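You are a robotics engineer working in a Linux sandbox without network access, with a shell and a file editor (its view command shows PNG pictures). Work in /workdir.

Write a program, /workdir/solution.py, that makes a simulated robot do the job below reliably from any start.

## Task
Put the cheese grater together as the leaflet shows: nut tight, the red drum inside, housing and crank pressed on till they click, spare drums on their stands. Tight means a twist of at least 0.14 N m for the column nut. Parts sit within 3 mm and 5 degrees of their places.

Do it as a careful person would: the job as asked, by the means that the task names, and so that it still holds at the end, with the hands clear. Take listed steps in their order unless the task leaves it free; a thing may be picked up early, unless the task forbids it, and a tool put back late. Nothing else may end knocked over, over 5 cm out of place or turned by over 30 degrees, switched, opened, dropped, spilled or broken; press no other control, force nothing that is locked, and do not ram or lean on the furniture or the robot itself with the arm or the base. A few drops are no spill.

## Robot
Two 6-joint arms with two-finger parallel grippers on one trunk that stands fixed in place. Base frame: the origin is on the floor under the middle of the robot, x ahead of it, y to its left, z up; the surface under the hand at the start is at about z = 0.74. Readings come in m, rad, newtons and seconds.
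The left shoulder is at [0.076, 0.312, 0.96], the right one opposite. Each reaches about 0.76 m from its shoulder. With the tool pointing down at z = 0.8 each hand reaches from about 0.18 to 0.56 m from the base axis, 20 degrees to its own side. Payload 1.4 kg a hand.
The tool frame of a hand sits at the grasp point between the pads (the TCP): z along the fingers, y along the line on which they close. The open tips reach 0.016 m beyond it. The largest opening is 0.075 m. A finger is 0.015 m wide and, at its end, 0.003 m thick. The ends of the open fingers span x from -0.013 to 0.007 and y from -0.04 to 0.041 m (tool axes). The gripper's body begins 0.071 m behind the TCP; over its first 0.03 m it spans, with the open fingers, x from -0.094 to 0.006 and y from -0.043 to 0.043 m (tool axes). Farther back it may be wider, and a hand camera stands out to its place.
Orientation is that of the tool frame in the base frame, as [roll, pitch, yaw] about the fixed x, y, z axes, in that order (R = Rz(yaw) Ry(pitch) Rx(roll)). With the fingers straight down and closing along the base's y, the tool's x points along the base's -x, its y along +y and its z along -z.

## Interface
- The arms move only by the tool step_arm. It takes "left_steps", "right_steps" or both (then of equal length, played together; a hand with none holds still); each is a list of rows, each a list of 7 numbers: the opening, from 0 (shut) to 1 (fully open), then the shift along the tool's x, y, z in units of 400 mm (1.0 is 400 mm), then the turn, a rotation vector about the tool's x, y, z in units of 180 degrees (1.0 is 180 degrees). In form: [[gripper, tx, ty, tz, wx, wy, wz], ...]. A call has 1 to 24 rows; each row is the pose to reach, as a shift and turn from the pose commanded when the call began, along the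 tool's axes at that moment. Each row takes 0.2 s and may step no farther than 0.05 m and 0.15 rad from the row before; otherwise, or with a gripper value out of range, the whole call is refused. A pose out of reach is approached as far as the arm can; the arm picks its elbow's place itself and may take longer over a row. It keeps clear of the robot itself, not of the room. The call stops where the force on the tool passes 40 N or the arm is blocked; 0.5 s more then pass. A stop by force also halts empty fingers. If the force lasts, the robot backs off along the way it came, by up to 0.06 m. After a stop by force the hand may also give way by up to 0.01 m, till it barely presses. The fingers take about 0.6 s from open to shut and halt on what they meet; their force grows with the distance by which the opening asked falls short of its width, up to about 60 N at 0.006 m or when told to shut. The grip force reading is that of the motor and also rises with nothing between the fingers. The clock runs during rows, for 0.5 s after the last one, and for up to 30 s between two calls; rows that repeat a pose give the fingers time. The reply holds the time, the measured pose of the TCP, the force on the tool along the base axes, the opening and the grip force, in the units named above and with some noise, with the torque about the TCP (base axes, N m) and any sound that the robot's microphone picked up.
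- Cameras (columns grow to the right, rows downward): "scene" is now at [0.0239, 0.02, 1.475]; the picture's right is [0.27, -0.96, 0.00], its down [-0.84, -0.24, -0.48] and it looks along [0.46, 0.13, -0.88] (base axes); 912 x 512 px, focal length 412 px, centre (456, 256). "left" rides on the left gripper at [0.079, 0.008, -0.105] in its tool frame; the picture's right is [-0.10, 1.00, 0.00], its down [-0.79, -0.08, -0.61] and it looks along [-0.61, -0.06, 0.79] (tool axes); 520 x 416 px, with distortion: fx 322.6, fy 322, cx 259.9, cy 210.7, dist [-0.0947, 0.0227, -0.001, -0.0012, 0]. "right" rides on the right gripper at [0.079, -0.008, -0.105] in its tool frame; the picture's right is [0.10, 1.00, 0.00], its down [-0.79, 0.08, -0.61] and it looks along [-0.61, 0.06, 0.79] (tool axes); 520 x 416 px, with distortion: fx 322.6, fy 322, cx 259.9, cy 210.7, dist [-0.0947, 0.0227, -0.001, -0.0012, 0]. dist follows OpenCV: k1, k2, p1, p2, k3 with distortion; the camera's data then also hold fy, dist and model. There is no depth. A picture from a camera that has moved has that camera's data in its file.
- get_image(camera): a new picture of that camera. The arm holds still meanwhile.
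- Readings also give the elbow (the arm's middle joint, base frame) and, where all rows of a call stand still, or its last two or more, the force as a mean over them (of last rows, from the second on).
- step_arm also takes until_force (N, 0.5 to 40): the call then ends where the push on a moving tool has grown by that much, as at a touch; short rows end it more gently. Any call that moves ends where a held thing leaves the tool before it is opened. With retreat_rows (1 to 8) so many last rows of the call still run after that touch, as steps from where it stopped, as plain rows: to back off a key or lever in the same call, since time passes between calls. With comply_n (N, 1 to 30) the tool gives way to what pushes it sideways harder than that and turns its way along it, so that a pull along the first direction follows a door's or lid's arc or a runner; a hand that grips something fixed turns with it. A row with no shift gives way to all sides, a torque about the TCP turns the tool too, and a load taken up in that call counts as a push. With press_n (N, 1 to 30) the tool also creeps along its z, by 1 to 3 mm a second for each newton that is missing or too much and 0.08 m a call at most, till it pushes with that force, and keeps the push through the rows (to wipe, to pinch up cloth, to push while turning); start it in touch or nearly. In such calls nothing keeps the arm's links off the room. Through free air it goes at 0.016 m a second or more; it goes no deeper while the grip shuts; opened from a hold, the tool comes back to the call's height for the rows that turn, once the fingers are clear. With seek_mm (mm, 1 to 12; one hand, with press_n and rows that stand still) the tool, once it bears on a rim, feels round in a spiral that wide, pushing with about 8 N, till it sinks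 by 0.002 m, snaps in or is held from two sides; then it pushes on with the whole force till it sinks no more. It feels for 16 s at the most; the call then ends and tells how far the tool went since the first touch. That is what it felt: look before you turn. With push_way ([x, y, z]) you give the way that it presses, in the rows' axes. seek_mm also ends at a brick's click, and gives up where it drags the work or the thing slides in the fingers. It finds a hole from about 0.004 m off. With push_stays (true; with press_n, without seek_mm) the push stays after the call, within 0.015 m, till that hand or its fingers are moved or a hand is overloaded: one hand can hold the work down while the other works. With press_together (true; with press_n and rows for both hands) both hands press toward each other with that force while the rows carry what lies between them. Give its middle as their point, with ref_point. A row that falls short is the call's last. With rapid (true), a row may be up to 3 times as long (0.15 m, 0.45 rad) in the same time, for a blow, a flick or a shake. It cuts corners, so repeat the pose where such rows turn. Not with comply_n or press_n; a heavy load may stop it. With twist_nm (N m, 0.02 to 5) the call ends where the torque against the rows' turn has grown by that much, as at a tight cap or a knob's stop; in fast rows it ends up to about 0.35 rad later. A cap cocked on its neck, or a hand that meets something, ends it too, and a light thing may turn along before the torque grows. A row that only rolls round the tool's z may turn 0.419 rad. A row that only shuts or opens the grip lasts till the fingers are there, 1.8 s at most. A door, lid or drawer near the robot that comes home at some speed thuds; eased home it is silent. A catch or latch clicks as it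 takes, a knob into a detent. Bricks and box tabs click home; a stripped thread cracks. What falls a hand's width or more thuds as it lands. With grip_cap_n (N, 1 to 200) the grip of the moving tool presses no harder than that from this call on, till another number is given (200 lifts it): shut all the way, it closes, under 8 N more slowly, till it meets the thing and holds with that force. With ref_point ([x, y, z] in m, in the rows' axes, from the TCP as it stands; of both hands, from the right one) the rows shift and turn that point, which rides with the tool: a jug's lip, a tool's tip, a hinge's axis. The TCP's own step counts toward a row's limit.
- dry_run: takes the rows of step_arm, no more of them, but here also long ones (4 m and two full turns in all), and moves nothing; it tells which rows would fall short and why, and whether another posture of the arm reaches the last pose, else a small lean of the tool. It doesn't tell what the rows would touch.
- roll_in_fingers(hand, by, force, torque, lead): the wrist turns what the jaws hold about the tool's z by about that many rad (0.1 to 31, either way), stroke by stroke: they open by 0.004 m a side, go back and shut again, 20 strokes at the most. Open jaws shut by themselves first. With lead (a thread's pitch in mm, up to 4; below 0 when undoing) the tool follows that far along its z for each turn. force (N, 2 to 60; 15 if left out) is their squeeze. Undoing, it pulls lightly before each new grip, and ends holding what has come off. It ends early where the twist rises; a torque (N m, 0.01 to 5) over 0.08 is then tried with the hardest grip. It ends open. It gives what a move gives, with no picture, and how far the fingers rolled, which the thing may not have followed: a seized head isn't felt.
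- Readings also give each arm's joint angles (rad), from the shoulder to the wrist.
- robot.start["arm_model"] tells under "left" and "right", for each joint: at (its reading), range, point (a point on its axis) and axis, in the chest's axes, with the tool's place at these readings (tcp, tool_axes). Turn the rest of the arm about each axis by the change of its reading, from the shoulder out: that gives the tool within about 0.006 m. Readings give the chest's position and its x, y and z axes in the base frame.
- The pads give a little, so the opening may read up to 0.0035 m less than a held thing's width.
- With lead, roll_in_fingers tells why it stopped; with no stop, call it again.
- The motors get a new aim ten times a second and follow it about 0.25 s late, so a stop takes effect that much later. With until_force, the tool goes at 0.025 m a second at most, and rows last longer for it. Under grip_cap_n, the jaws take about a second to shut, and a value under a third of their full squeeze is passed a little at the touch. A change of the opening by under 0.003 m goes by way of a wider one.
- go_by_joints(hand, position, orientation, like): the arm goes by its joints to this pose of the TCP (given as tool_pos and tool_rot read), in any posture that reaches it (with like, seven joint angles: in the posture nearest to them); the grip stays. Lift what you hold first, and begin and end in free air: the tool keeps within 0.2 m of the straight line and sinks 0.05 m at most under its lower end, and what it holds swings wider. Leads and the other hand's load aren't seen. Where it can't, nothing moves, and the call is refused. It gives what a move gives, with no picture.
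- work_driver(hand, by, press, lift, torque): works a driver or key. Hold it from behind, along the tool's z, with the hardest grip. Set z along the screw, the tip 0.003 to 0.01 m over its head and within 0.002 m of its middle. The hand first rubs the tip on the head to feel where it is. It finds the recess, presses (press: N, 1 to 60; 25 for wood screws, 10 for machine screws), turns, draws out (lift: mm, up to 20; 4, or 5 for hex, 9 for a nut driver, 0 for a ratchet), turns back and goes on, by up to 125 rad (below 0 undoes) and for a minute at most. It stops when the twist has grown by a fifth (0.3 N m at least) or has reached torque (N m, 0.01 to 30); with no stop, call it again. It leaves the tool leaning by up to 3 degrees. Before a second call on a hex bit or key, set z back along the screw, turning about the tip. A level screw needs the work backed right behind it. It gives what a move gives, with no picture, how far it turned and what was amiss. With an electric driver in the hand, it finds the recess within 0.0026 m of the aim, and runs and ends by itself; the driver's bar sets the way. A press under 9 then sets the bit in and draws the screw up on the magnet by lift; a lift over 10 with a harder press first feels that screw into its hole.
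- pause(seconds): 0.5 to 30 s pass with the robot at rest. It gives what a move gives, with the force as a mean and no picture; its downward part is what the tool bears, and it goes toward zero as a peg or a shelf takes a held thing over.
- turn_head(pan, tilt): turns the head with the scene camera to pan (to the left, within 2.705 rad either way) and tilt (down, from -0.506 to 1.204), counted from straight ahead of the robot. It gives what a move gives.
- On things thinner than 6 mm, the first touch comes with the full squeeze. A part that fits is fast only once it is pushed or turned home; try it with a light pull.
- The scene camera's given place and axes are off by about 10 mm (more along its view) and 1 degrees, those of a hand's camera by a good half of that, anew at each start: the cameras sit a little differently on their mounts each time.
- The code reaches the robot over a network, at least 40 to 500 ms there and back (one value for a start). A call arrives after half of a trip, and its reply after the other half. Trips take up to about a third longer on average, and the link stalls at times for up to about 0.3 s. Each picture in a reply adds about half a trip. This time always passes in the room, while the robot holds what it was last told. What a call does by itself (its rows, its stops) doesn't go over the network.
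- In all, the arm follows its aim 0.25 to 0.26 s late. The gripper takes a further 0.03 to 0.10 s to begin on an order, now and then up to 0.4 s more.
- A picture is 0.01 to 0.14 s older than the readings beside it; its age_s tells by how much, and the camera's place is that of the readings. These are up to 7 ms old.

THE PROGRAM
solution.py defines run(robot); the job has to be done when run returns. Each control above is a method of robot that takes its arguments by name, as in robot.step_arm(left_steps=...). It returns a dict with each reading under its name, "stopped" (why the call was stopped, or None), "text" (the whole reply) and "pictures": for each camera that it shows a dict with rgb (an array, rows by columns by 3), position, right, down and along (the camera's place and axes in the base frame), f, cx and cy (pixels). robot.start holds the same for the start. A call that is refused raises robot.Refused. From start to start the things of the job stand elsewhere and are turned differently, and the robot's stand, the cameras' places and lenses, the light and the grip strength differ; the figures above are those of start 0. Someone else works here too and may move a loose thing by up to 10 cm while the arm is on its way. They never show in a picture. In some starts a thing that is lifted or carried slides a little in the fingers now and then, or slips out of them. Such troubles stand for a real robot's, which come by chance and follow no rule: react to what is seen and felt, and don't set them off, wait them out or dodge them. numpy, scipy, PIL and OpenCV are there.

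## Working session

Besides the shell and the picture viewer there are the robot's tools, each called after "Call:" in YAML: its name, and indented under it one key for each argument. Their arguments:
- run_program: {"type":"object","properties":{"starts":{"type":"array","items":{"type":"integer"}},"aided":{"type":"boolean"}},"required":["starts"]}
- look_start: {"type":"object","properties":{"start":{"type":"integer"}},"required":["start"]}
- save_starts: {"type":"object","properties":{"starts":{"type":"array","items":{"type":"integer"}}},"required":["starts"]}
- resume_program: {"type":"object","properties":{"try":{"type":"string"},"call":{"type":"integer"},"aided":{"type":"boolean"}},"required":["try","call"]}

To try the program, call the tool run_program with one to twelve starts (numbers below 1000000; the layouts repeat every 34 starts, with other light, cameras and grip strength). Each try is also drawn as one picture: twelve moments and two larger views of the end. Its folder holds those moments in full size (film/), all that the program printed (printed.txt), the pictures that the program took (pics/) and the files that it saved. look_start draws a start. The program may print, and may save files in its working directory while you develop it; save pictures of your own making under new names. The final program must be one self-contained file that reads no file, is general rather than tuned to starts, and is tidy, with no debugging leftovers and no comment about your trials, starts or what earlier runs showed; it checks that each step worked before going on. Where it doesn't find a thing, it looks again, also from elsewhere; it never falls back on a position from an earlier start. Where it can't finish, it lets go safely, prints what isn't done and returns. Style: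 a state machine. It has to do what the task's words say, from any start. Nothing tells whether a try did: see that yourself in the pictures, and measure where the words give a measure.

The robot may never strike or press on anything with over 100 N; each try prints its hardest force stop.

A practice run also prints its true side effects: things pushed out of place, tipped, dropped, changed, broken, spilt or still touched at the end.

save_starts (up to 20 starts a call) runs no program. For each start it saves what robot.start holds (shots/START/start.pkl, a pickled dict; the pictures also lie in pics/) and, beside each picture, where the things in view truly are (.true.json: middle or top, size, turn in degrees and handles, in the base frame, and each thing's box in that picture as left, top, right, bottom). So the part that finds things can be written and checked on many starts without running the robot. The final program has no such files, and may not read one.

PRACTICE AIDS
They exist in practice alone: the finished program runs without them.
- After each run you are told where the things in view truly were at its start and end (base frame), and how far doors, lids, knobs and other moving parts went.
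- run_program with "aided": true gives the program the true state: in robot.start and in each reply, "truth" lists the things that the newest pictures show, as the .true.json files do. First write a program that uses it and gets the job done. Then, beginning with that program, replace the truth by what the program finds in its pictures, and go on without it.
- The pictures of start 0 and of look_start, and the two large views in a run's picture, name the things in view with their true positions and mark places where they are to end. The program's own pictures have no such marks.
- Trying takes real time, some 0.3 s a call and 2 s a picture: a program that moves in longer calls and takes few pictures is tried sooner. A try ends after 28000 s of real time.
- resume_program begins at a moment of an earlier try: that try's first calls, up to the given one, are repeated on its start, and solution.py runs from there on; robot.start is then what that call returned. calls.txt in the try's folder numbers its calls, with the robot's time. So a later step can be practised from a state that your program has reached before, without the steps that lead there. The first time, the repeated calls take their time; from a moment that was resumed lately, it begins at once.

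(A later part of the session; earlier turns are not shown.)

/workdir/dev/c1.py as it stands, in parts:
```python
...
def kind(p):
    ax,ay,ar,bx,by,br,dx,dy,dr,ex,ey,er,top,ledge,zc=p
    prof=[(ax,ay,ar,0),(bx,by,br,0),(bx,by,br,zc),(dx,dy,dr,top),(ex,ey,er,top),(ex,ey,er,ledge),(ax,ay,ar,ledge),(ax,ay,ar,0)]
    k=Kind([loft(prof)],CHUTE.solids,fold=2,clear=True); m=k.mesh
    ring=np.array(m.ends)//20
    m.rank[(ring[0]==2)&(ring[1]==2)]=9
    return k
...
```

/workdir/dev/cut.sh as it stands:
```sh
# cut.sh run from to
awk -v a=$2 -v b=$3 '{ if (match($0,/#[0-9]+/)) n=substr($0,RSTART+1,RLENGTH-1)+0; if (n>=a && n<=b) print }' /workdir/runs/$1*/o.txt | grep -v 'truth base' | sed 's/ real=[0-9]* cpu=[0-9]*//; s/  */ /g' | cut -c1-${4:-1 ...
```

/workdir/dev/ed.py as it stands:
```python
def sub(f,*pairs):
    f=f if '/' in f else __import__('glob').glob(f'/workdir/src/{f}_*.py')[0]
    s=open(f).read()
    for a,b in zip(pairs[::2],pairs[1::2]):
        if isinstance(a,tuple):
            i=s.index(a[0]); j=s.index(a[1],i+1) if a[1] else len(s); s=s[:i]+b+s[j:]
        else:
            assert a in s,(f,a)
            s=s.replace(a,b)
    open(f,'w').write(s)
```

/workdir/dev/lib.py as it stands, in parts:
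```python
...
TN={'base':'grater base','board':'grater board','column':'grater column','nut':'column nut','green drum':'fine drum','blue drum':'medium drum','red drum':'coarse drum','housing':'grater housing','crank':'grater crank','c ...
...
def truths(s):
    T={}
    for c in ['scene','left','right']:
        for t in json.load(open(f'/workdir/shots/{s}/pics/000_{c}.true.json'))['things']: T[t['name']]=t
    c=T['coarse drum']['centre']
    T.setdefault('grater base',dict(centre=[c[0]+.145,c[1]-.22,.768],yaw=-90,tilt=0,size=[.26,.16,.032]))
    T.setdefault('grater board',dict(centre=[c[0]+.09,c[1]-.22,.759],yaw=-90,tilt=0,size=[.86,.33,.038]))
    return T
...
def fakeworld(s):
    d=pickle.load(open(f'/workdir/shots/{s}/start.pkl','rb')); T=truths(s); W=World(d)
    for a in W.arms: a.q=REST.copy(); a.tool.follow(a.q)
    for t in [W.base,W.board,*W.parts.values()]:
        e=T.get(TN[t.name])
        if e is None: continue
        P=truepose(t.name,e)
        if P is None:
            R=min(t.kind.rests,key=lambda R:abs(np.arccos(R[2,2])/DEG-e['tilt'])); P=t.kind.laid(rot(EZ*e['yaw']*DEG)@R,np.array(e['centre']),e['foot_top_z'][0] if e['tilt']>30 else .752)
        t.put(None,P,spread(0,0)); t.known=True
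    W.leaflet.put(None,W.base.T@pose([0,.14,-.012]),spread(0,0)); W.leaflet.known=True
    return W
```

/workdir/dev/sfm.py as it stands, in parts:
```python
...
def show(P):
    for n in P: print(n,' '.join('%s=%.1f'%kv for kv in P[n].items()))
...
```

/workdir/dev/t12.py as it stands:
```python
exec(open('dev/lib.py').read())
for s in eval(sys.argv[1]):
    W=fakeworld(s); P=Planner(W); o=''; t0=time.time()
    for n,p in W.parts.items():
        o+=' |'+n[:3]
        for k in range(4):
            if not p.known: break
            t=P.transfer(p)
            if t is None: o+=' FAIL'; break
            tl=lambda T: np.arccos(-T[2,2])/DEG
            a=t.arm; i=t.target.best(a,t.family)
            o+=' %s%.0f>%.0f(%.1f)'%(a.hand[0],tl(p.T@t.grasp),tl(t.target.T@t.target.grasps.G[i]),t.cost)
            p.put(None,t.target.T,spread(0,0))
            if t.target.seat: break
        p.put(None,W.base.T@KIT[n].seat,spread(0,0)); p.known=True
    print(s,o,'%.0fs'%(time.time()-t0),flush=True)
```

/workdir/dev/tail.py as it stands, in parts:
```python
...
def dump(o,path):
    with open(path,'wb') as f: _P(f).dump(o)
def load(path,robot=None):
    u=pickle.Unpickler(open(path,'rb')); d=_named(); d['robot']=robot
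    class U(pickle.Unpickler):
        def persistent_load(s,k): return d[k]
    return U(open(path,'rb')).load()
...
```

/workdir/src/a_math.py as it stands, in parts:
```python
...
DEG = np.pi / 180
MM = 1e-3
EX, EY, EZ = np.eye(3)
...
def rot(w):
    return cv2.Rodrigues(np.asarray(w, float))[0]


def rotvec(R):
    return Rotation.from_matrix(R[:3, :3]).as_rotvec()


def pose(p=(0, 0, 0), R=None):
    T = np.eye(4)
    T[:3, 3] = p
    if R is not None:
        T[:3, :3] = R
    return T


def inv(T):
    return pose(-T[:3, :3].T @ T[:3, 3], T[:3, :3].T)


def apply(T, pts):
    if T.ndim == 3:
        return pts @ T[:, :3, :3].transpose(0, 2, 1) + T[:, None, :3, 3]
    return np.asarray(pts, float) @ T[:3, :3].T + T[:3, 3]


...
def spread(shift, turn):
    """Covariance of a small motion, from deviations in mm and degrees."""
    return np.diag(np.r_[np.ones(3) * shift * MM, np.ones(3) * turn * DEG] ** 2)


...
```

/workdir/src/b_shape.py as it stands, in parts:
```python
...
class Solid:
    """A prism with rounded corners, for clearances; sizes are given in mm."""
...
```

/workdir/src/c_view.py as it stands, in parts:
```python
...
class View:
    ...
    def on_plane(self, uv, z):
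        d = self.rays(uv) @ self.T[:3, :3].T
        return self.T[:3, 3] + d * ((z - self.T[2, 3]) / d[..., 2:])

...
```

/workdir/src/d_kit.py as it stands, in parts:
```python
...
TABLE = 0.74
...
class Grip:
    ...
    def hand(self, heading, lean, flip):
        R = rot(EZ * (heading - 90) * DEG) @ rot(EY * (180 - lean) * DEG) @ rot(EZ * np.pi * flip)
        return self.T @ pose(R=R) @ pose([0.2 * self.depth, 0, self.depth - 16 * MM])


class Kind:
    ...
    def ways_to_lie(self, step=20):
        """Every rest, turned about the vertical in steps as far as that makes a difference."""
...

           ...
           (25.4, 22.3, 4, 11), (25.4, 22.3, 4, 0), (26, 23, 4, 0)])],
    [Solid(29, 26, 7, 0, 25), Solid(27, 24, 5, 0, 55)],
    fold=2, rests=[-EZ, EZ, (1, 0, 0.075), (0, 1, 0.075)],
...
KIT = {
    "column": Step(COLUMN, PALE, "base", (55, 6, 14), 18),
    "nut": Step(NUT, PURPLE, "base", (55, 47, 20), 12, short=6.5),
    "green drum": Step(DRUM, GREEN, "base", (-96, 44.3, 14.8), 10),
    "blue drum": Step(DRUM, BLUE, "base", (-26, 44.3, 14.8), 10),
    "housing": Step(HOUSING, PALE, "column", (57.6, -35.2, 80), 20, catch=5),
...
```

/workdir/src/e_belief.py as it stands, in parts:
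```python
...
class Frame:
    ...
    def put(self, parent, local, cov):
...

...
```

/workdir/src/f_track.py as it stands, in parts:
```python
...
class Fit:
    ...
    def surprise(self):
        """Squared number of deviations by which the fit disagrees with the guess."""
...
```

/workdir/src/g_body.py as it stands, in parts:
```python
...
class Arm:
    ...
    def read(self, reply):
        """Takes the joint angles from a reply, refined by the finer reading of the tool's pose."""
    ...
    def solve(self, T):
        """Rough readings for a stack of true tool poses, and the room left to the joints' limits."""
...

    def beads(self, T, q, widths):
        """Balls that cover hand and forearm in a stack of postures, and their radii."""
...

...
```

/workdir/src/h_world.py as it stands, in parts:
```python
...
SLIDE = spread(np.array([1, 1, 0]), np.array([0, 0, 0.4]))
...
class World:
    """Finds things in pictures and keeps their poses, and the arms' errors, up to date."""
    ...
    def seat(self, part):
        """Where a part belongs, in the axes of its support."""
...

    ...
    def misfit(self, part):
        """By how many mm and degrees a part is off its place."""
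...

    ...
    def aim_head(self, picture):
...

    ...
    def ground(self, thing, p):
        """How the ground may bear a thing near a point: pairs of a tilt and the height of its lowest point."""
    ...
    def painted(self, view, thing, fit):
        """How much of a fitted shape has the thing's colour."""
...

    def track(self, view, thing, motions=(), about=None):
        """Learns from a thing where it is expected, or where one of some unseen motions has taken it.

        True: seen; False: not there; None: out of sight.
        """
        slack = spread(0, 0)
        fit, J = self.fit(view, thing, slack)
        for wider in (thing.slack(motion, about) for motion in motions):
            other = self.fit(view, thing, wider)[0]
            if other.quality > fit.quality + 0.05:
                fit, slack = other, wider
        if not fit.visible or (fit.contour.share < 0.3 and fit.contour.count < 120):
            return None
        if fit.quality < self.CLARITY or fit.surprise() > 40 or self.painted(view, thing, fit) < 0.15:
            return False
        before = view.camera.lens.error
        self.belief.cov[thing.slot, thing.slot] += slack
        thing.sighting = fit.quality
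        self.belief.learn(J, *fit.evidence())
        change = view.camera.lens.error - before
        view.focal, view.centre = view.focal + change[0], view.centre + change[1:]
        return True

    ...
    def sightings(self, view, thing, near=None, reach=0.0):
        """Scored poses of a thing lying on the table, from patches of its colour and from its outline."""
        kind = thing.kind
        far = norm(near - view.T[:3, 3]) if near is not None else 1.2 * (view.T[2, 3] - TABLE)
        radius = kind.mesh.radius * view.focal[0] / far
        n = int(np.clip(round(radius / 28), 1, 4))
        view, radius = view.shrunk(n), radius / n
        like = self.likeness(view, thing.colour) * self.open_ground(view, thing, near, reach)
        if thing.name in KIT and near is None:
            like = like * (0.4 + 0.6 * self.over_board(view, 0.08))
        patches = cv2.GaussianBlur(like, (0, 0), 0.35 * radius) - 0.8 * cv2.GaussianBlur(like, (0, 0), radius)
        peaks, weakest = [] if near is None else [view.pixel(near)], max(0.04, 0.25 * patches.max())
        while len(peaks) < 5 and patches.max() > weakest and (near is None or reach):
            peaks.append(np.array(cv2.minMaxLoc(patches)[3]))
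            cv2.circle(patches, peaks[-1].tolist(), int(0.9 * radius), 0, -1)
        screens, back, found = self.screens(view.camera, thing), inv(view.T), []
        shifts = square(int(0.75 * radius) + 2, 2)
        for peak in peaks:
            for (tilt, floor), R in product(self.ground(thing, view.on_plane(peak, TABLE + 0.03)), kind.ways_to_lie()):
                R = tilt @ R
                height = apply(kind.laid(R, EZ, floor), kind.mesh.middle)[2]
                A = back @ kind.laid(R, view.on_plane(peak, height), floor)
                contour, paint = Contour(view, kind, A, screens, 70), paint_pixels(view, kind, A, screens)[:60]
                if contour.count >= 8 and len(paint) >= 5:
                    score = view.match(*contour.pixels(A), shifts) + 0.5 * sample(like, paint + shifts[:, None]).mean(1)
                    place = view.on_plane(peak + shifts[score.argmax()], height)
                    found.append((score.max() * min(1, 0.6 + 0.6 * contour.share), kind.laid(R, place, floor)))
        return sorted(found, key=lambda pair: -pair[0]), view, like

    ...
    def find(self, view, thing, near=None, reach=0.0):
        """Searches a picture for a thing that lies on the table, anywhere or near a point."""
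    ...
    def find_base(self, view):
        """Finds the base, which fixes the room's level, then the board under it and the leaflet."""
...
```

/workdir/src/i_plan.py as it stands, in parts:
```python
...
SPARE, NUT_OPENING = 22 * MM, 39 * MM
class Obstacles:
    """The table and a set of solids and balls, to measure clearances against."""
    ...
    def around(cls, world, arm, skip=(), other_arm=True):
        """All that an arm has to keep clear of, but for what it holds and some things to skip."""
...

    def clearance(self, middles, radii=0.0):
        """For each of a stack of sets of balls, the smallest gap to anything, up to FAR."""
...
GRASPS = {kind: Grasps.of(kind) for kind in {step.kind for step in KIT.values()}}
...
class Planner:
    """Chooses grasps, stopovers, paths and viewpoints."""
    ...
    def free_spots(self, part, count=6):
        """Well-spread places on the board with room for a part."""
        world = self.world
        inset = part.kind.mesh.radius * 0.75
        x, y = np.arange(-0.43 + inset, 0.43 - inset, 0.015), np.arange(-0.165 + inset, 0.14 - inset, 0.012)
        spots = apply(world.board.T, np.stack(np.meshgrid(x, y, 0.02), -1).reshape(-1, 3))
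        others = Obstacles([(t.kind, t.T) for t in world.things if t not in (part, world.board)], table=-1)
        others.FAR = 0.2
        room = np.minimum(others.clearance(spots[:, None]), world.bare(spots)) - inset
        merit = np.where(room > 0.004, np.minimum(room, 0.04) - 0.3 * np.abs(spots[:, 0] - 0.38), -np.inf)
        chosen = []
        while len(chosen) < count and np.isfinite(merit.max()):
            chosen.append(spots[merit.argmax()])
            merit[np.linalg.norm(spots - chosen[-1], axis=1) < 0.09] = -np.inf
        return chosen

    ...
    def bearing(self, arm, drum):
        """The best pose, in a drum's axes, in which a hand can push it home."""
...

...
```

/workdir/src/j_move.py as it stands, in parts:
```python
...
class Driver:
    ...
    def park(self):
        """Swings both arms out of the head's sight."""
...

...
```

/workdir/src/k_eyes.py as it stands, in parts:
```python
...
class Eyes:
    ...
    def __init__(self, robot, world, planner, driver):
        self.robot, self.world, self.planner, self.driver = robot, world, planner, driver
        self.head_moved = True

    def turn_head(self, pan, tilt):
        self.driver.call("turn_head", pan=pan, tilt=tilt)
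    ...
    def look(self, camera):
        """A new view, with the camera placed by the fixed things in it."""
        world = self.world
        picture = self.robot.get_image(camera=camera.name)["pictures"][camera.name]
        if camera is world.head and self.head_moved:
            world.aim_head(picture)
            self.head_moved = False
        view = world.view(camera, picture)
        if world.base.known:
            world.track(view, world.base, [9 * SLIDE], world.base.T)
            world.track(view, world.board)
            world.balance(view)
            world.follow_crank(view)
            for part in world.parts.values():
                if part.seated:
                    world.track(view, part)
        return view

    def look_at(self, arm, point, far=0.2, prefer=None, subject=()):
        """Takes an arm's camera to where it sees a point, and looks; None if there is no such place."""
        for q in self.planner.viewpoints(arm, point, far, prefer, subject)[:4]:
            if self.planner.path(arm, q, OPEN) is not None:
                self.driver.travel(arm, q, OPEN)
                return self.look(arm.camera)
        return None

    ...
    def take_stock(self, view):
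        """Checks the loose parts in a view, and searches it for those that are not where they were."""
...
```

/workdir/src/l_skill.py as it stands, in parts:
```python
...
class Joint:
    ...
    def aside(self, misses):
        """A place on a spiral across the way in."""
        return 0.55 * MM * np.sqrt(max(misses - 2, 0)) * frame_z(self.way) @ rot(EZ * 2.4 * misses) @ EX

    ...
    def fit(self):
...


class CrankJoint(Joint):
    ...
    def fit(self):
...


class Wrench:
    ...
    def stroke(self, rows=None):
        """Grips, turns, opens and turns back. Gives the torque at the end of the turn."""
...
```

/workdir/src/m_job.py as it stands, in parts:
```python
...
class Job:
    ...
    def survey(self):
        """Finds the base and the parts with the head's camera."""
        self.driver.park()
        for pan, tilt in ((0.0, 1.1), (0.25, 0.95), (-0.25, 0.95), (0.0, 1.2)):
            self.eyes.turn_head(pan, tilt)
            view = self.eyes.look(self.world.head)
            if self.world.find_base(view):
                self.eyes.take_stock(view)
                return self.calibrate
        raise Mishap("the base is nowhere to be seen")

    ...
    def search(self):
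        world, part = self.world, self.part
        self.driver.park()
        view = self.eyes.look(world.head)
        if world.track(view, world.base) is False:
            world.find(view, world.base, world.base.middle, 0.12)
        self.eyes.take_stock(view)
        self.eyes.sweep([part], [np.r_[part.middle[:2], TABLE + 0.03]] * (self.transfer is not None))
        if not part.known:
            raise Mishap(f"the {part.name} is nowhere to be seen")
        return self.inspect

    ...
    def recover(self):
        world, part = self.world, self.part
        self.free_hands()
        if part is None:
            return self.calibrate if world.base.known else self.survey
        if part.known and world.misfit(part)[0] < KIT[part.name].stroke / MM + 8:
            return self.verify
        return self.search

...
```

```bash
cd /workdir; cat > /tmp/e.py <<'E'
exec(open('dev/ed.py').read())
sub('d','[Solid(29, 26, 7, 0, 25), Solid(27, 24, 5, 0, 55)]','[Solid(29, 26, 7, 0, 14), Solid(27, 24, 5, 0, 55)]')
sub('l','''        """A place on a spiral across the way in."""
        return 0.55 * MM * np.sqrt(max(misses - 2, 0)) * frame_z''','''        """A place on a spiral across the way in."""
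        return (misses > 2) * (0.9 + 0.1 * misses) * MM * frame_z''')
sub('h','''        if fit.quality < self.CLARITY or fit.surprise() > 40 or self.painted(view, thing, fit) < 0.15:
            return False
''','''        if fit.quality < self.CLARITY + 0.18 * (self.painted(view, thing, fit) < 0.15) or fit.surprise() > 40:
            return False
''')
E
python3 /tmp/e.py; python3 - <<'E'
exec(open('/workdir/dev/lib.py').read())
for n,s in KIT.items(): print(n,len(GRASPS[s.kind].G))
E
bash dev/cut.sh 025_start47 0 2000 | grep -n "pusher" | head -40
```

```text
column 97
nut 5328
green drum 1416
blue drum 1416
housing 137
red drum 1416
crank 593
chute 84
pusher 314
cup 912
8: find pusher True 1.13 err [ 3.2 -14.2 -1. ] tilt 84.4/86
380:== #418 t=957 inspect pusher
382: pusher True q0.66 n296 s0 d[-0. 0. -0.1 0. 0.1 -0. ] err [-0.3 -5.2 -0.5] tilt 83.9/86
383: find pusher True 1.04 err [-0.3 -5.2 -0.5] tilt 83.9/86
384:== #421 t=968 plan pusher
386:== #421 t=968 pick pusher
388: pusher True q0.84 n238 s4 d[ 0.4 -0.8 -2.7 1.3 -0.2 1. ] err [-0.1 -6.6 -0. ] tilt 85.0/86
389:== #425 t=976 carry pusher
391: pusher True q0.79 n217 s3 d[-2.2 -0.3 -1.3 1.2 0.7 -1.2] err [ 1.3 -8.3 1.4] tilt 85.9/85
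393: pusher True q0.74 n217 s1 d[-0.1 -0.2 -0.2 -0. 0.1 -0.1] err [-1.5 -8.2 0.3] tilt 0.7/1
394:== #430 t=986 fit pusher
396: pusher True q0.75 n217 s0 d[ 0. 0. -0.2 0. 0.1 0. ] err [-1.6 -8.6 0.3] tilt 0.1/0
407: pusher True q0.71 n217 s1 d[-0. 0.2 -0.4 0.3 0.1 0. ] err [-1. -8.6 0.6] tilt 0.4/0
409: pusher True q0.58 n272 s9 d[ 0.1 0. -1.1 -0.4 -0.2 -0.1] err [-1.4 -7.6 0.1] tilt 0.5/0
415: pusher True q0.72 n217 s1 d[ 0. 0.1 -0.1 0.3 0.1 -0. ] err [-1.1 -7. 0.3] tilt 0.4/0
421: pusher True q0.71 n217 s0 d[-0. 0.1 -0.1 0.2 0.1 -0. ] err [-0.8 -8.6 0.4] tilt 0.5/0
427: pusher True q0.71 n217 s0 d[ 0. 0.1 -0.4 0.2 0. 0. ] err [-0.9 -6.7 0.3] tilt 1.0/0
430: pusher False q0.60 n261 s7 d[-0.5 0.2 0.2 -0.3 0.1 -0.5] err [-1.2 -6.9 0.6] tilt 1.0/0
435:== #469 t=1060 verify pusher
437: pusher False q0.76 n210 s0 d[-0.5 0.5 0.7 -0.4 0.3 -0.3] err [ 0. -6.3 -0.8] tilt 0.7/0
439: pusher True q0.61 n237 s2 d[-0.2 0.4 -2.3 -0.4 0.6 0.8] err [ 0.1 -6.2 0.7] tilt 0.5/0
441: truth pusher [0.518, -0.044, 0.955] -91.0 0
442:== #472 t=1068 choose pusher
```

```bash
cd /workdir; for r in runs/025*; do echo $r; grep -c pic $r/o.txt; grep False $r/o.txt | grep -v plan | awk '{print $1,$2,$3,$4,$5}' | sort | uniq -c | sort -rn | head -20; done
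```

```text
runs/025_start39
87
runs/025_start47
120
      1 pusher False q0.76 n210 s0
      1 pusher False q0.60 n261 s7
      1 nut False q0.26 n21 s3
      1 crank False q0.34 n106 s11
      1 crank False q0.27 n91 s11
      1 board False q0.81 n193 s55
      1 board False q0.79 n298 s51
runs/025_start49
118
      1 red drum False q0.94 n42
      1 housing False q0.69 n272 s40
      1 housing False q0.66 n257 s42
      1 crank False q0.36 n66 s19
      1 blue drum False q0.44 n64
runs/025_start53
35
      1 nut False q0.85 n102 s79
      1 nut False q0.84 n102 s84
      1 nut False q0.32 n66 s24
      1 nut False q0.25 n104 s16
      1 column False q0.20 n391 s18
      1 column False q0.20 n258 s19
      1 column False q0.10 n196 s4
      1 board False q0.86 n133 s43
      1 board False q0.40 n166 s3
      1 board False q0.39 n166 s2
      1 board False q0.25 n165 s16
      1 board False q0.21 n189 s8
      1 base False q0.73 n431 s41
      1 base False q0.35 n469 s10
      1 base False q0.17 n407 s4
      1 base False q0.17 n309 s2
      1 base False q0.14 n337 s9
```

```bash
cd /workdir; cat > /tmp/e.py <<'E'
exec(open('dev/ed.py').read())
sub('k','''        self.head_moved = True

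    def turn_head''','''        self.head_moved, self.base_lost = True, False

    def turn_head''',
'''            world.track(view, world.base, [9 * SLIDE], world.base.T)
''','''            self.base_lost = world.track(view, world.base, [9 * SLIDE, 120 * SLIDE], world.base.T) is False
''',
'''    def look_at(self''','''    def overview(self):
        """Clears the arms away and looks with the head, finding the base anew if it has been moved."""
        world = self.world
        self.driver.park()
        view = self.look(world.head)
        if self.base_lost:
            world.find(view, world.base, world.base.middle, 0.12)
        return view

    def look_at(self''')
sub('m','''        self.driver.park()
        view = self.eyes.look(world.head)
        if world.track(view, world.base) is False:
            world.find(view, world.base, world.base.middle, 0.12)
        self.eyes.take_stock(view)
''','''        self.eyes.take_stock(self.eyes.overview())
''','''        world, part = self.world, self.part
        self.eyes.take_stock(self.eyes.overview())''','''        part = self.part
        self.eyes.take_stock(self.eyes.overview())''',
'''        world = self.world
        self.driver.park()
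        view = self.eyes.look(world.head)
        self.reviews''','''        world, view = self.world, self.eyes.overview()
        self.reviews''',
'''        if part.known and world.misfit(part)[0] < KIT''','''        if self.eyes.base_lost:
            self.eyes.overview()
        if part.known and world.misfit(part)[0] < KIT''')
E
python3 /tmp/e.py; python3 - <<'E'
exec(open('/workdir/dev/lib.py').read())
for s in [0,9,19,4,6]:
    T=truths(s); print(s,T['grater base']['centre'],[(k,v['centre'],v['size'],v['yaw'],v['tilt']) for k,v in T.items() if k not in TN.values()])
E
python3 - <<'E'
import sys; sys.argv=['x']
exec(open('/workdir/dev/show.py').read())
for r in ['025_start39','025_start47','025_start49','025_start53']:
    f=sorted(glob.glob(f'/workdir/runs/{r}/s*.pkl'))[5]
    j,_=load(f); W=j.world
    print(r,W.leaflet.known,(inv(W.base.T)@W.leaflet.T)[:3,3]*1e3,rotvec(inv(W.base.T)@W.leaflet.T)/DEG,W.base.T[:3,3]*1e3)
E
```

```text
025_start39 True [ -9.7 195.5  -6.9] [ 0.4 -0.1  3.9] [448.   23.3 752. ]
025_start47 True [-43.  161.   -8.5] [0.2 0.2 3.7] [549.7   5.9 752. ]
025_start49 True [-113.2  184.9  -10. ] [ 0.1 -0.  -3.7] [447.    4.3 752. ]
025_start53 True [ 18.5 216.8  -7.8] [ 0.3  0.1 -2.6] [451.  -84.8 752. ]Traceback (most recent call last):
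  File "<stdin>", line 3, in <module>
KeyError: 'size'
```

```bash
cd /workdir; python3 - <<'E'
exec(open('/workdir/dev/lib.py').read())
for s in [5,13,15,19,9,27]:
    T=truths(s); print(s,T['grater base']['centre'],[(k,v) for k,v in T.items() if k not in TN.values()])
E
```

```text
5 [0.452, 0.012, 0.768] []
13 [0.552, 0.012, 0.768] [('green napkin', {'name': 'green napkin', 'centre': [0.45, 0.683, 0.76], 'corners': [[0.461, 0.579, 0.741], [0.471, 0.81, 0.754], [0.432, 0.826, 0.741], [0.433, 0.562, 0.741]], 'top_z': 0.801, 'own_corners': [[0.471, 0.668, 0.74], [0.433, 0.562, 0.741], [0.496, 0.643, 0.751], [0.432, 0.826, 0.741]], 'lies_open': 0.18})]
15 [0.452, 0.012, 0.768] [('green napkin', {'name': 'green napkin', 'centre': [0.349, 0.684, 0.76], 'corners': [[0.361, 0.583, 0.741], [0.371, 0.81, 0.754], [0.332, 0.827, 0.741], [0.334, 0.564, 0.741]], 'top_z': 0.8, 'own_corners': [[0.371, 0.669, 0.74], [0.334, 0.564, 0.741], [0.396, 0.643, 0.751], [0.332, 0.827, 0.741]], 'lies_open': 0.18})]
19 [0.452, -0.088, 0.768] [('green napkin', {'name': 'green napkin', 'centre': [0.349, 0.583, 0.76], 'corners': [[0.361, 0.479, 0.741], [0.371, 0.71, 0.754], [0.332, 0.727, 0.741], [0.333, 0.462, 0.741]], 'top_z': 0.801, 'own_corners': [[0.371, 0.568, 0.74], [0.333, 0.462, 0.741], [0.396, 0.543, 0.751], [0.332, 0.727, 0.741]], 'lies_open': 0.18}), ('red striped towel', {'name': 'red striped towel', 'centre': [0.605, 0.532, 0.759], 'corners': [[0.714, 0.416, 0.764], [0.778, 0.571, 0.742], [0.53, 0.633, 0.741], [0.514, 0.499, 0.741]], 'top_z': 0.808, 'own_corners': [[0.58, 0.619, 0.753], [0.514, 0.499, 0.741], [0.592, 0.423, 0.742], [0.778, 0.571, 0.742]], 'lies_open': 0.31, 'box': [524, 273, 528, 292]})]
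9 [0.602, 0.01200000000000001, 0.768] [('green napkin', {'name': 'green napkin', 'centre': [0.5, 0.683, 0.76], 'corners': [[0.511, 0.579, 0.741], [0.521, 0.81, 0.754], [0.482, 0.826, 0.741], [0.483, 0.562, 0.741]], 'top_z': 0.801, 'own_corners': [[0.521, 0.668, 0.74], [0.483, 0.562, 0.741], [0.546, 0.643, 0.751], [0.482, 0.826, 0.741]], 'lies_open': 0.18})]
27 [0.552, 0.062, 0.768] [('green napkin', {'name': 'green napkin', 'centre': [0.45, 0.733, 0.76], 'corners': [[0.461, 0.629, 0.741], [0.471, 0.86, 0.754], [0.432, 0.876, 0.741], [0.433, 0.612, 0.741]], 'top_z': 0.801, 'own_corners': [[0.471, 0.718, 0.74], [0.433, 0.612, 0.741], [0.496, 0.693, 0.751], [0.432, 0.876, 0.741]], 'lies_open': 0.18})]
```

```bash
cd /workdir; cat > dev/leaf.py <<'E'
exec(open('/workdir/dev/lib.py').read())
out={}
for s in range(34):
    d=pickle.load(open(f'/workdir/shots/{s}/start.pkl','rb')); W=World(d); p=d['pictures']['scene']; W.aim_head(p); v=W.view(W.head,p)
    ok=W.find_base(v)
    if ok and W.leaflet.known:
        out[s]=inv(W.base.T)@W.leaflet.T; print(s,np.round(W.base.T[:3,3]*1e3),np.round(out[s][:3,3]*1e3),rotvec(out[s])[2]/DEG)
    else: print(s,ok,'no leaflet')
pickle.dump(out,open('/workdir/dev/leaf.pkl','wb'))
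E
OMP_NUM_THREADS=1 python3 dev/leaf.py
```

```text
0 [549. 105. 752.] [ 47. 203. -10.] -17.729283255170674
1 [441. -96. 752.] [ 88. 164. -11.] 9.044804703720764
2 [546. 113. 752.] [-108.  164.  -11.] -8.904507501610915
3 [433.  -1. 752.] [-25. 139. -10.] 3.6174972633050526
4 [389. 107. 752.] [ 19. 223. -10.] 17.11254890617966
5 [448.   7. 752.] [-61. 200. -13.] 3.87029091920545
6 [496. 130. 752.] [-34. 218. -10.] -5.482955039173309
7 [488.  66. 752.] [ 78. 277. -12.] -160.2448983244221
8 False no leaflet
9 [579.  16. 752.] [-59. 158. -10.] 5.608765386447432
10 [453.   6. 752.] [-22. 138. -11.] -2.4585918902668547
11 [537. -19. 752.] [ 65. 204. -12.] 16.729113962278475
12 False no leaflet
13 [533.   8. 752.] [-43. 161.  -9.] 3.6321974292841923
14 [442. -10. 752.] [-36. 198. -10.] -7.090098401026077
15 [444.  11. 752.] [-162.  334.  -11.] -142.54467159140958
16 False no leaflet
17 [484.  14. 752.] [-23. 208.  -9.] 1.5872634879016505
18 [547. -30. 752.] [-34. 342. -12.] -176.1766347728984
19 [444. -89. 752.] [ 19. 216.  -9.] -2.4720762585614047
20 [441. -33. 752.] [ 18. 168. -10.] -5.580037049439575
21 [444. -94. 752.] [-51. 223. -10.] -18.034990261419217
22 [429. -59. 752.] [-14. 207. -11.] -101.35927949190972
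23 [389. 116. 752.] [-61. 214. -11.] -6.138172100053533
24 [539.  26. 752.] [ 82. 135. -11.] 3.69280104827605
25 [482. -38. 752.] [ 95. 172. -11.] -5.240346151478422
26 [493. -34. 752.] [-46. 175. -11.] 12.196188588716458
27 [539.  58. 752.] [-100.  173.  -10.] -5.347660361214219
28 [492. 103. 752.] [ 66. 166.  -9.] 7.859314300231283
29 [546.   5. 752.] [ -9. 173. -12.] -0.5914000960916433
30 [435. 112. 752.] [ 49. 353. -11.] -152.68870863130613
31 [444.  60. 752.] [-64. 148.  -9.] 0.5021048181195993
32 [534.  -4. 752.] [ 90. 204. -13.] -6.8048737169597295
33 [433. 110. 752.] [ -1. 205. -13.] 7.269660590241782
```

```bash
cd /workdir; ls runs | tr '\n' ' '; du -sh runs; df -h /workdir | tail -1; cat dev/c1.py
```

```text
002_start1 004_start4 005_start4 006_start4 007_start4 009_start30 009_start8 009_start9 010_start4 011_start4 012_start4 013_start4 014_start10 014_start20 014_start29 014_start3 015_start20 016_start20 017_start12 017_start20 017_start29 017_start4 018_start12 018_start20 018_start29 018_start4 019_start12 019_start20 019_start29 019_start4 020_start20 021_start20 022_start20 023_start20 024_start37 024_start44 024_start55 024_start64 025_start39 025_start47 025_start49 025_start53 026_start53 027_start53 028_start53 029_start53 030_start53 2.5G	runs
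/dev/vda        252G  4.2G   78G   6% /
import sys; sys.argv=['x']
exec(open('/workdir/dev/show.py').read())
D=[]
for r,ns in [('024_start44',(261,263,267,277,279,288)),('024_start64',(262,264,269,281,283,294))]:
    for n in ns:
        W,v,tr=at(r,n,True); c=W.parts['chute']; D.append((v,inv(v.T)@c.T,W.screens(v.camera,c)))
def kind(p):
    ax,ay,ar,bx,by,br,dx,dy,dr,ex,ey,er,top,ledge,zc=p
    prof=[(ax,ay,ar,0),(bx,by,br,0),(bx,by,br,zc),(dx,dy,dr,top),(ex,ey,er,top),(ex,ey,er,ledge),(ax,ay,ar,ledge),(ax,ay,ar,0)]
    k=Kind([loft(prof)],CHUTE.solids,fold=2,clear=True); m=k.mesh
    ring=np.array(m.ends)//20
    m.rank[(ring[0]==2)&(ring[1]==2)]=9
    return k
def score(p,upd=False):
    k=kind(p); q=[]
    for i,(v,A,s) in enumerate(D):
        f=Fit(v,k,A,spread(.7,.7),s); q.append(f.quality)
        if upd: D[i]=(v,f.A,s)
    return np.array(q)
if __name__=='__main__':
  p=np.array([25.8,22.8,4,28.9,25.7,7.8,25.2,22.2,4.5,22.1,19.1,2,53.6,11,12.])
  for _ in range(3): q=score(p,True)
  print(q,q.mean()); best=q.mean()
  for it in range(3):
    for i in range(len(p)):
        st=[.4,.4,1,.4,.4,1,.4,.4,1,.4,.4,.7,.5,.5,3][i]
        for s in (1,-1):
            ok=False
            while True:
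                t=p.copy(); t[i]+=s*st
                if t[i]<=0: break
                m=score(t).mean()
                if m>best+2e-4: best,p,ok=m,t,True
                else: break
            if ok: break
    q=score(p,True); best=score(p).mean(); print(np.round(p,2).tolist(),np.round(q,2).tolist(),best,flush=True)
```

```bash
cd /workdir; cat > /tmp/e.py <<'E'
exec(open('dev/ed.py').read())
sub('h','''        for peak in peaks:
            for (tilt, floor), R in product(self.ground(thing, view.on_plane(peak, TABLE + 0.03)), kind.ways_to_lie()):
''','''        ways = [R for R in kind.ways_to_lie() if thing is not self.leaflet or R[0, 1] > 0.6]
        for peak in peaks:
            for (tilt, floor), R in product(self.ground(thing, view.on_plane(peak, TABLE + 0.03)), ways):
''')
sub('dev/lib.py',"W.leaflet.put(None,W.base.T@pose([0,.14,-.012]),spread(0,0))","W.leaflet.put(None,W.base.T@pickle.load(open('/workdir/dev/leaf.pkl','rb')).get(s,pose([0,.18,-.012])),spread(0,0))")
sub('dev/t12.py',"        p.put(None,W.base.T@KIT[n].seat,spread(0,0)); p.known=True\n","""        p.put(None,W.base.T@KIT[n].seat,spread(0,0)); p.known=True
        if n=='nut':
            a,ps=P.stroke(p); o+=' STROKE %s'%('FAIL' if a is None else a.hand[0]+str(4*len(ps)-4))
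        if n=='red drum': o+=' prop' if P.bearing(W.arms[0],p) is not None else ' NOPROP'
""")
E
python3 /tmp/e.py; OMP_NUM_THREADS=1 python3 dev/leaf.py | awk '{printf "%s; ", $0}' | sed 's/  */ /g; s/\(\.[0-9]\)[0-9]*/\1/g' | cut -c1-2500; echo; (OMP_NUM_THREADS=1 python3 dev/t12.py 'range(0,34,2)' > /tmp/a.txt & OMP_NUM_THREADS=1 python3 dev/t12.py 'range(1,34,2)' > /tmp/b.txt; wait); sort -n /tmp/a.txt /tmp/b.txt | sed 's/([0-9.]*)//g'
```

```text
0 [549. 105. 752.] [ 47. 203. -10.] -17.7; 1 [441. -96. 752.] [ 88. 164. -11.] 9.0; 2 [546. 113. 752.] [-108. 164. -11.] -8.9; 3 [433. -1. 752.] [-25. 139. -10.] 3.6; 4 [389. 107. 752.] [ 19. 223. -10.] 17.1; 5 [448. 7. 752.] [-61. 200. -13.] 3.8; 6 [495. 129. 752.] [-33. 217. -10.] -5.1; 7 [487. 66. 752.] [ 65. 138. -11.] -22.1; 8 False no leaflet; 9 [579. 16. 752.] [-59. 158. -10.] 5.6; 10 [453. 6. 752.] [170. 129. -12.] -3.3; 11 [537. -19. 752.] [ 65. 204. -12.] 16.7; 12 False no leaflet; 13 [533. 8. 752.] [-43. 161. -9.] 3.6; 14 [442. -10. 752.] [-36. 198. -10.] -7.0; 15 [442. 11. 752.] [-115. 186. -11.] -3.4; 16 False no leaflet; 17 [484. 14. 752.] [-23. 208. -9.] 1.5; 18 [546. -29. 752.] [ 31. 86. -11.] 23.3; 19 [444. -89. 752.] [ 19. 216. -9.] -2.4; 20 [441. -33. 752.] [ 18. 168. -10.] -5.5; 21 [444. -94. 752.] [-51. 223. -10.] -18.0; 22 [429. -59. 752.] [144. 56. -11.] 0.5; 23 [389. 116. 752.] [-61. 214. -11.] -6.1; 24 [539. 26. 752.] [ 82. 135. -11.] 3.6; 25 [482. -38. 752.] [ 95. 172. -11.] -5.2; 26 [493. -34. 752.] [-46. 175. -11.] 12.1; 27 [539. 58. 752.] [-100. 173. -10.] -5.3; 28 [492. 103. 752.] [ 66. 166. -9.] 7.8; 29 [546. 5. 752.] [ -9. 173. -12.] -0.5; 30 [434. 110. 752.] [ 78. 201. -12.] -6.2; 31 [444. 60. 752.] [-64. 148. -9.] 0.5; 32 [534. -4. 752.] [ 90. 204. -13.] -6.8; 33 [433. 110. 752.] [ -1. 205.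 -13.] 7.2; 

0  |col r40>40 |nut r50>50 STROKE l72 |gre l30>30 |blu l40>40 |hou r50>50 |red l15>15 prop |cra r0>60 |chu r50>50 |pus l50>50 |cup l25>60 3s
1  |col r0>0 |nut r0>0 STROKE r112 |gre l20>20 |blu l33>60 |hou r10>10 |red l33>30 prop |cra r0>0 |chu r20>20 |pus l0>0 r20>20 |cup l40>40 6s
2  |col r40>40 |nut l30>30 STROKE l68 |gre l40>40 |blu l40>40 |hou FAIL |red l10>18 prop |cra r0>60 |chu r50>50 |pus l0>0 l50>50 |cup l40>40 27s
3  |col r0>0 |nut r5>5 STROKE r108 |gre l0>0 |blu l20>20 |hou r20>20 |red l30>30 prop |cra r0>60 |chu r20>20 |pus l0>0 l40>40 |cup l40>40 8s
4  |col r10>10 |nut l0>0 STROKE l108 |gre l0>0 |blu l0>0 |hou r10>10 l10>10 |red l18>18 prop |cra r10>10 r0>60 |chu r30>30 |pus l20>20 |cup l40>40 8s
5  |col r0>0 |nut r5>5 STROKE r108 |gre l0>0 |blu l20>20 |hou r20>20 |red l41>30 prop |cra r0>60 |chu r20>20 |pus l0>0 l40>40 |cup l25>60 6s
6  |col r20>20 l10>10 |nut l15>15 STROKE l108 |gre l10>10 |blu l20>20 |hou r33>40 l30>30 |red l10>10 prop |cra r0>60 |chu r40>40 |pus l40>40 |cup l40>40 8s
7  |col r20>20 |nut l25>25 STROKE l108 |gre l10>10 |blu l20>20 |hou r0>0 l30>30 |red l33>30 prop |cra r0>60 |chu r30>30 |pus l40>46 r6>80 |cup l40>40 16s
8  |col r20>20 |nut r0>0 STROKE r112 |gre l0>0 |blu l20>20 |hou r10>10 |red l30>30 prop |cra r0>0 r0>0 |chu r20>20 |pus r20>20 |cup l40>40 6s
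9  |col r0>0 r30>30 |nut r50>50 STROKE r16 |gre l3>3 l43>50 |blu l60>60 |hou r30>30 r50>50 |red l30>41 prop |cra r0>60 |chu r10>10 r40>40 |pus l40>47 l6>80 |cup l40>40 29s
10  |col r0>0 |nut r5>5 STROKE r108 |gre l0>0 |blu l20>20 |hou r0>0 r20>20 |red l30>30 prop |cra r0>60 |chu r30>30 |pus l40>40 |cup l40>40 7s
11  |col r20>20 |nut r30>30 STROKE r96 |gre l30>30 |blu l60>60 |hou r40>40 |red l0>3 l27>33 prop |cra r0>60 |chu r30>30 |pus l40>45 l5>80 |cup 22s
12  |col r20>20 |nut r30>30 STROKE l108 |gre l10>10 |blu l20>20 |hou r40>40 |red l20>20 prop |cra r0>60 |chu r30>30 |pus l40>46 r6>80 |cup l40>40 13s
13  |col r30>30 |nut r35>35 STROKE r60 |gre l30>30 |blu l60>60 |hou r30>30 |red l33>33 prop |cra r0>60 |chu r40>40 |pus l46>40 r50>50 |cup l40>40 3s
14  |col r0>0 |nut r5>5 STROKE r108 |gre l3>3 l43>50 |blu l20>20 |hou r20>20 |red l30>30 prop |cra r0>60 |chu r30>30 |pus l40>40 |cup l40>40 10s
15  |col r0>0 |nut r5>5 STROKE r108 |gre l0>0 |blu l3>3 l43>50 |hou r30>30 |red l30>30 prop |cra r0>60 |chu r30>30 |pus l0>0 l40>40 |cup l40>40 13s
16  |col r0>0 |nut r15>15 STROKE l112 |gre l0>0 |blu l0>0 |hou l20>20 |red l20>25 prop |cra r10>10 r0>0 |chu r0>0 r20>20 |pus |cup l40>40 5s
17  |col r10>10 |nut r25>25 STROKE r108 |gre l20>20 |blu l30>30 |hou r30>30 |red l30>30 prop |cra r0>60 |chu r30>30 |pus l0>0 r40>40 |cup l40>40 6s
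18  |col r20>20 |nut l0>0 r30>30 STROKE r96 |gre FAIL |blu l60>60 |hou r10>10 r30>30 |red l30>33 prop |cra r0>60 |chu r30>30 |pus l40>45 l5>80 |cup l40>40 28s
19  |col r0>0 |nut r0>0 STROKE r112 |gre l20>20 |blu l30>30 |hou FAIL |red l30>30 prop |cra r0>0 |chu r20>20 |pus l0>0 r20>20 |cup l40>40 22s
20  |col r0>0 |nut r0>0 STROKE r108 |gre l10>10 |blu l20>20 |hou r10>10 |red l30>30 prop |cra r0>0 |chu r20>20 |pus l50>50 |cup l40>40 3s
21  |col r0>0 |nut r15>15 STROKE r112 |gre l20>20 |blu l30>30 |hou r10>10 |red l30>30 prop |cra r0>0 |chu r20>20 |pus r20>20 |cup l40>40 4s
22  |col r0>0 |nut r0>0 STROKE r112 |gre l10>10 |blu l20>20 |hou r20>20 |red l33>30 prop |cra r0>0 |chu r20>20 |pus l50>50 |cup r30>30 4s
23  |col r10>10 |nut l0>0 STROKE l108 |gre l0>0 |blu l0>0 |hou r20>20 |red l20>25 prop |cra r10>10 r0>60 |chu r0>0 r30>30 |pus l20>20 |cup l40>40 12s
24  |col r20>20 |nut r35>35 STROKE r60 |gre l30>30 |blu l60>60 |hou r50>50 |red l30>33 prop |cra r0>60 |chu r40>40 |pus l16>80 |cup l40>40 3s
25  |col r0>0 |nut r15>15 STROKE r108 |gre l30>30 |blu l30>30 |hou r20>20 |red l41>33 prop |cra r0>60 |chu r20>20 |pus l0>0 r50>50 |cup l40>40 6s
26  |col r0>0 |nut r15>15 STROKE r108 |gre l30>30 |blu l30>30 |hou r20>20 |red l33>33 prop |cra r0>60 |chu r20>20 |pus l0>0 r50>50 |cup l40>40 6s
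27  |col r30>30 |nut l35>35 STROKE r28 |gre l30>30 |blu l40>40 |hou r0>0 l50>50 |red l20>20 prop |cra r0>60 |chu r40>40 |pus l0>0 l50>50 |cup l40>40 6s
28  |col r30>30 |nut l20>20 STROKE l108 |gre l10>10 |blu l20>20 |hou r20>20 l30>30 |red l10>10 prop |cra r0>60 |chu l40>40 |pus l40>40 |cup l40>40 6s
29  |col r20>20 |nut r35>35 STROKE r60 |gre l30>30 |blu l60>60 |hou r30>30 |red l20>20 prop |cra r0>60 |chu r40>40 |pus l0>0 r50>50 |cup l40>40 4s
30  |col r20>20 |nut l25>25 STROKE l108 |gre l0>0 |blu l0>0 |hou r30>30 |red l20>20 prop |cra r0>60 |chu r40>40 |pus l6>80 |cup l40>40 5s
31  |col r10>10 |nut r20>20 STROKE l108 |gre l0>0 |blu l3>3 l43>50 |hou r20>20 |red l20>25 prop |cra r0>60 |chu r30>30 |pus l16>80 |cup l40>40 13s
32  |col r20>20 |nut r35>35 STROKE r60 |gre l30>30 |blu l60>60 |hou r10>10 r30>30 |red l30>33 prop |cra r0>60 |chu r40>40 |pus l0>0 r50>50 |cup l40>40 8s
33  |col r10>10 l0>0 |nut r25>25 STROKE l108 |gre l0>0 |blu l0>0 |hou r30>30 |red l20>20 prop |cra r0>60 |chu r40>40 |pus |cup l40>40 6s
```

```bash
cd /workdir; cat > dev/t13.py <<'E'
exec(open('dev/lib.py').read())
for s in eval(sys.argv[1]):
    W=fakeworld(s); P=Planner(W)
    for n in ('column','nut'): W.parts[n].put(None,W.base.T@KIT[n].seat,spread(0,0))
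    nut=W.parts['nut']; print(s,{n:np.round(apply(inv(W.base.T),p.middle)[:2]*1e3).tolist() for n,p in W.parts.items()})
    for arm in W.arms:
      for lean in list(range(-70,-20,10))+list(range(30,75,5)):
        G = pose(12.5 * MM * EZ, rot(EY * (180 - lean) * DEG)) @ pose([1 * MM, 0, -10 * MM])
        poses = np.array([W.seat(nut) @ pose(R=rot(-EZ * turn * DEG)) @ G for turn in range(0, 360, 4)])
        q, room = arm.solve(W.base.T @ poses)
        c=Obstacles.around(W, arm, [nut], other_arm=False).clearance(*arm.beads(W.base.T @ poses, q, NUT_OPENING))
        o=''.join('.' if r<.03 else '#' if k>-1.5e-3 else str(min(9,int(-k*1e3))) for r,k in zip(room,c))
        if o.strip('.'): print(arm.hand[0],'%3d'%lean,o)
E
python3 dev/t13.py '[9,27,13]'
```

```text
9 {'column': [55.0, 6.0], 'nut': [55.0, 47.0], 'green drum': [-519.0, -191.0], 'blue drum': [-344.0, -195.0], 'housing': [378.0, 32.0], 'red drum': [-221.0, -145.0], 'crank': [228.0, -153.0], 'chute': [405.0, -57.0], 'pusher': [-246.0, -48.0], 'cup': [-215.0, 40.0]}
l  50 .......................................................................999999999..........
l  55 ....................................................................999999999999888.......
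l  60 ..................................................................9999999999999999999.....
l  65 .................................................................999999999999999999999....
l  70 ................................................................99999999999999999999999...
r  40 ........................................................999999963332......................
r  45 .....................................................#69999999999998899...................
r  50 ...................................................###2799999999999999999.................
r  55 ..................................................####25999999999999999999................
r  60 .................................................88888889999999999999999999...............
r  65 ................................................9999999999999999999999999999..............
r  70 ................................................99999999999999999999999999999.............
27 {'column': [55.0, 6.0], 'nut': [55.0, 47.0], 'green drum': [-188.0, -13.0], 'blue drum': [-385.0, 32.0], 'housing': [318.0, -74.0], 'red drum': [-221.0, -145.0], 'crank': [228.0, -153.0], 'chute': [424.0, -88.0], 'pusher': [-97.0, -130.0], 'cup': [-180.0, -240.0]}
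l -50 ...............9..........................................................................
l  35 ...................................................................######2466666652.......
l  40 ................................................................3332233369999999973###....
l  45 ..............................................................99999889999999999996######..
l  50 .............................................................999999999999999999972#####34.
l  55 .............................................................99999999999999999998888888999
l  60 ............................................................999999999999999999999999999999
l  65 9...........................................................999999999999999999999999999999
l  70 9..........................................................9999999999999999999999999999999
r  35 ......................................................566666642####.......................
r  40 ..................................................###379999999963332233...................
r  45 .................................................#####6999999999999889999.................
r  50 ...............................................#######27999999999999999999................
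r  55 ..............................................########259999999999999999999...............
r  60 ..............................................88888888889999999999999999999...............
r  65 .............................................9999999999999999999999999999999..............
r  70 .............................................9999999999999999999999999999999..............
13 {'column': [55.0, 6.0], 'nut': [55.0, 47.0], 'green drum': [-179.0, -22.0], 'blue drum': [-351.0, 66.0], 'housing': [388.0, -160.0], 'red drum': [-221.0, -145.0], 'crank': [228.0, -153.0], 'chute': [375.0, -50.0], 'pusher': [-499.0, -179.0], 'cup': [-326.0, -167.0]}
l  40 .....................................................................33369999999973.......
l  45 ..................................................................9889999999999996####....
l  50 .................................................................99999999999999972#####...
l  55 ................................................................9999999999999999888888899.
l  60 ...............................................................999999999999999999999999999
l  65 ..............................................................9999999999999999999999999999
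l  70 9............................................................99999999999999999999999999999
r -70 9...............................9.........................................................
r -60 .9..............................9.........................................................
r -50 .#.............................9..........................................................
r -40 .##............................9..........................................................
r -30 ..#.......................................................................................
r  30 ......................................................################....................
r  35 ..................................................###2566666642##########.................
r  40 ................................................#####3799999999633322333699...............
r  45 ...............................................#######6999999999999889999999..............
r  50 ..............................................########27999999999999999999999.............
r  55 ..............................................########25999999999999999999999.............
r  60 .............................................888888888889999999999999999999999............
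r  65 .............................................999999999999999999999999999999999............
r  70 .............................................999999999999999999999999999999999............
```

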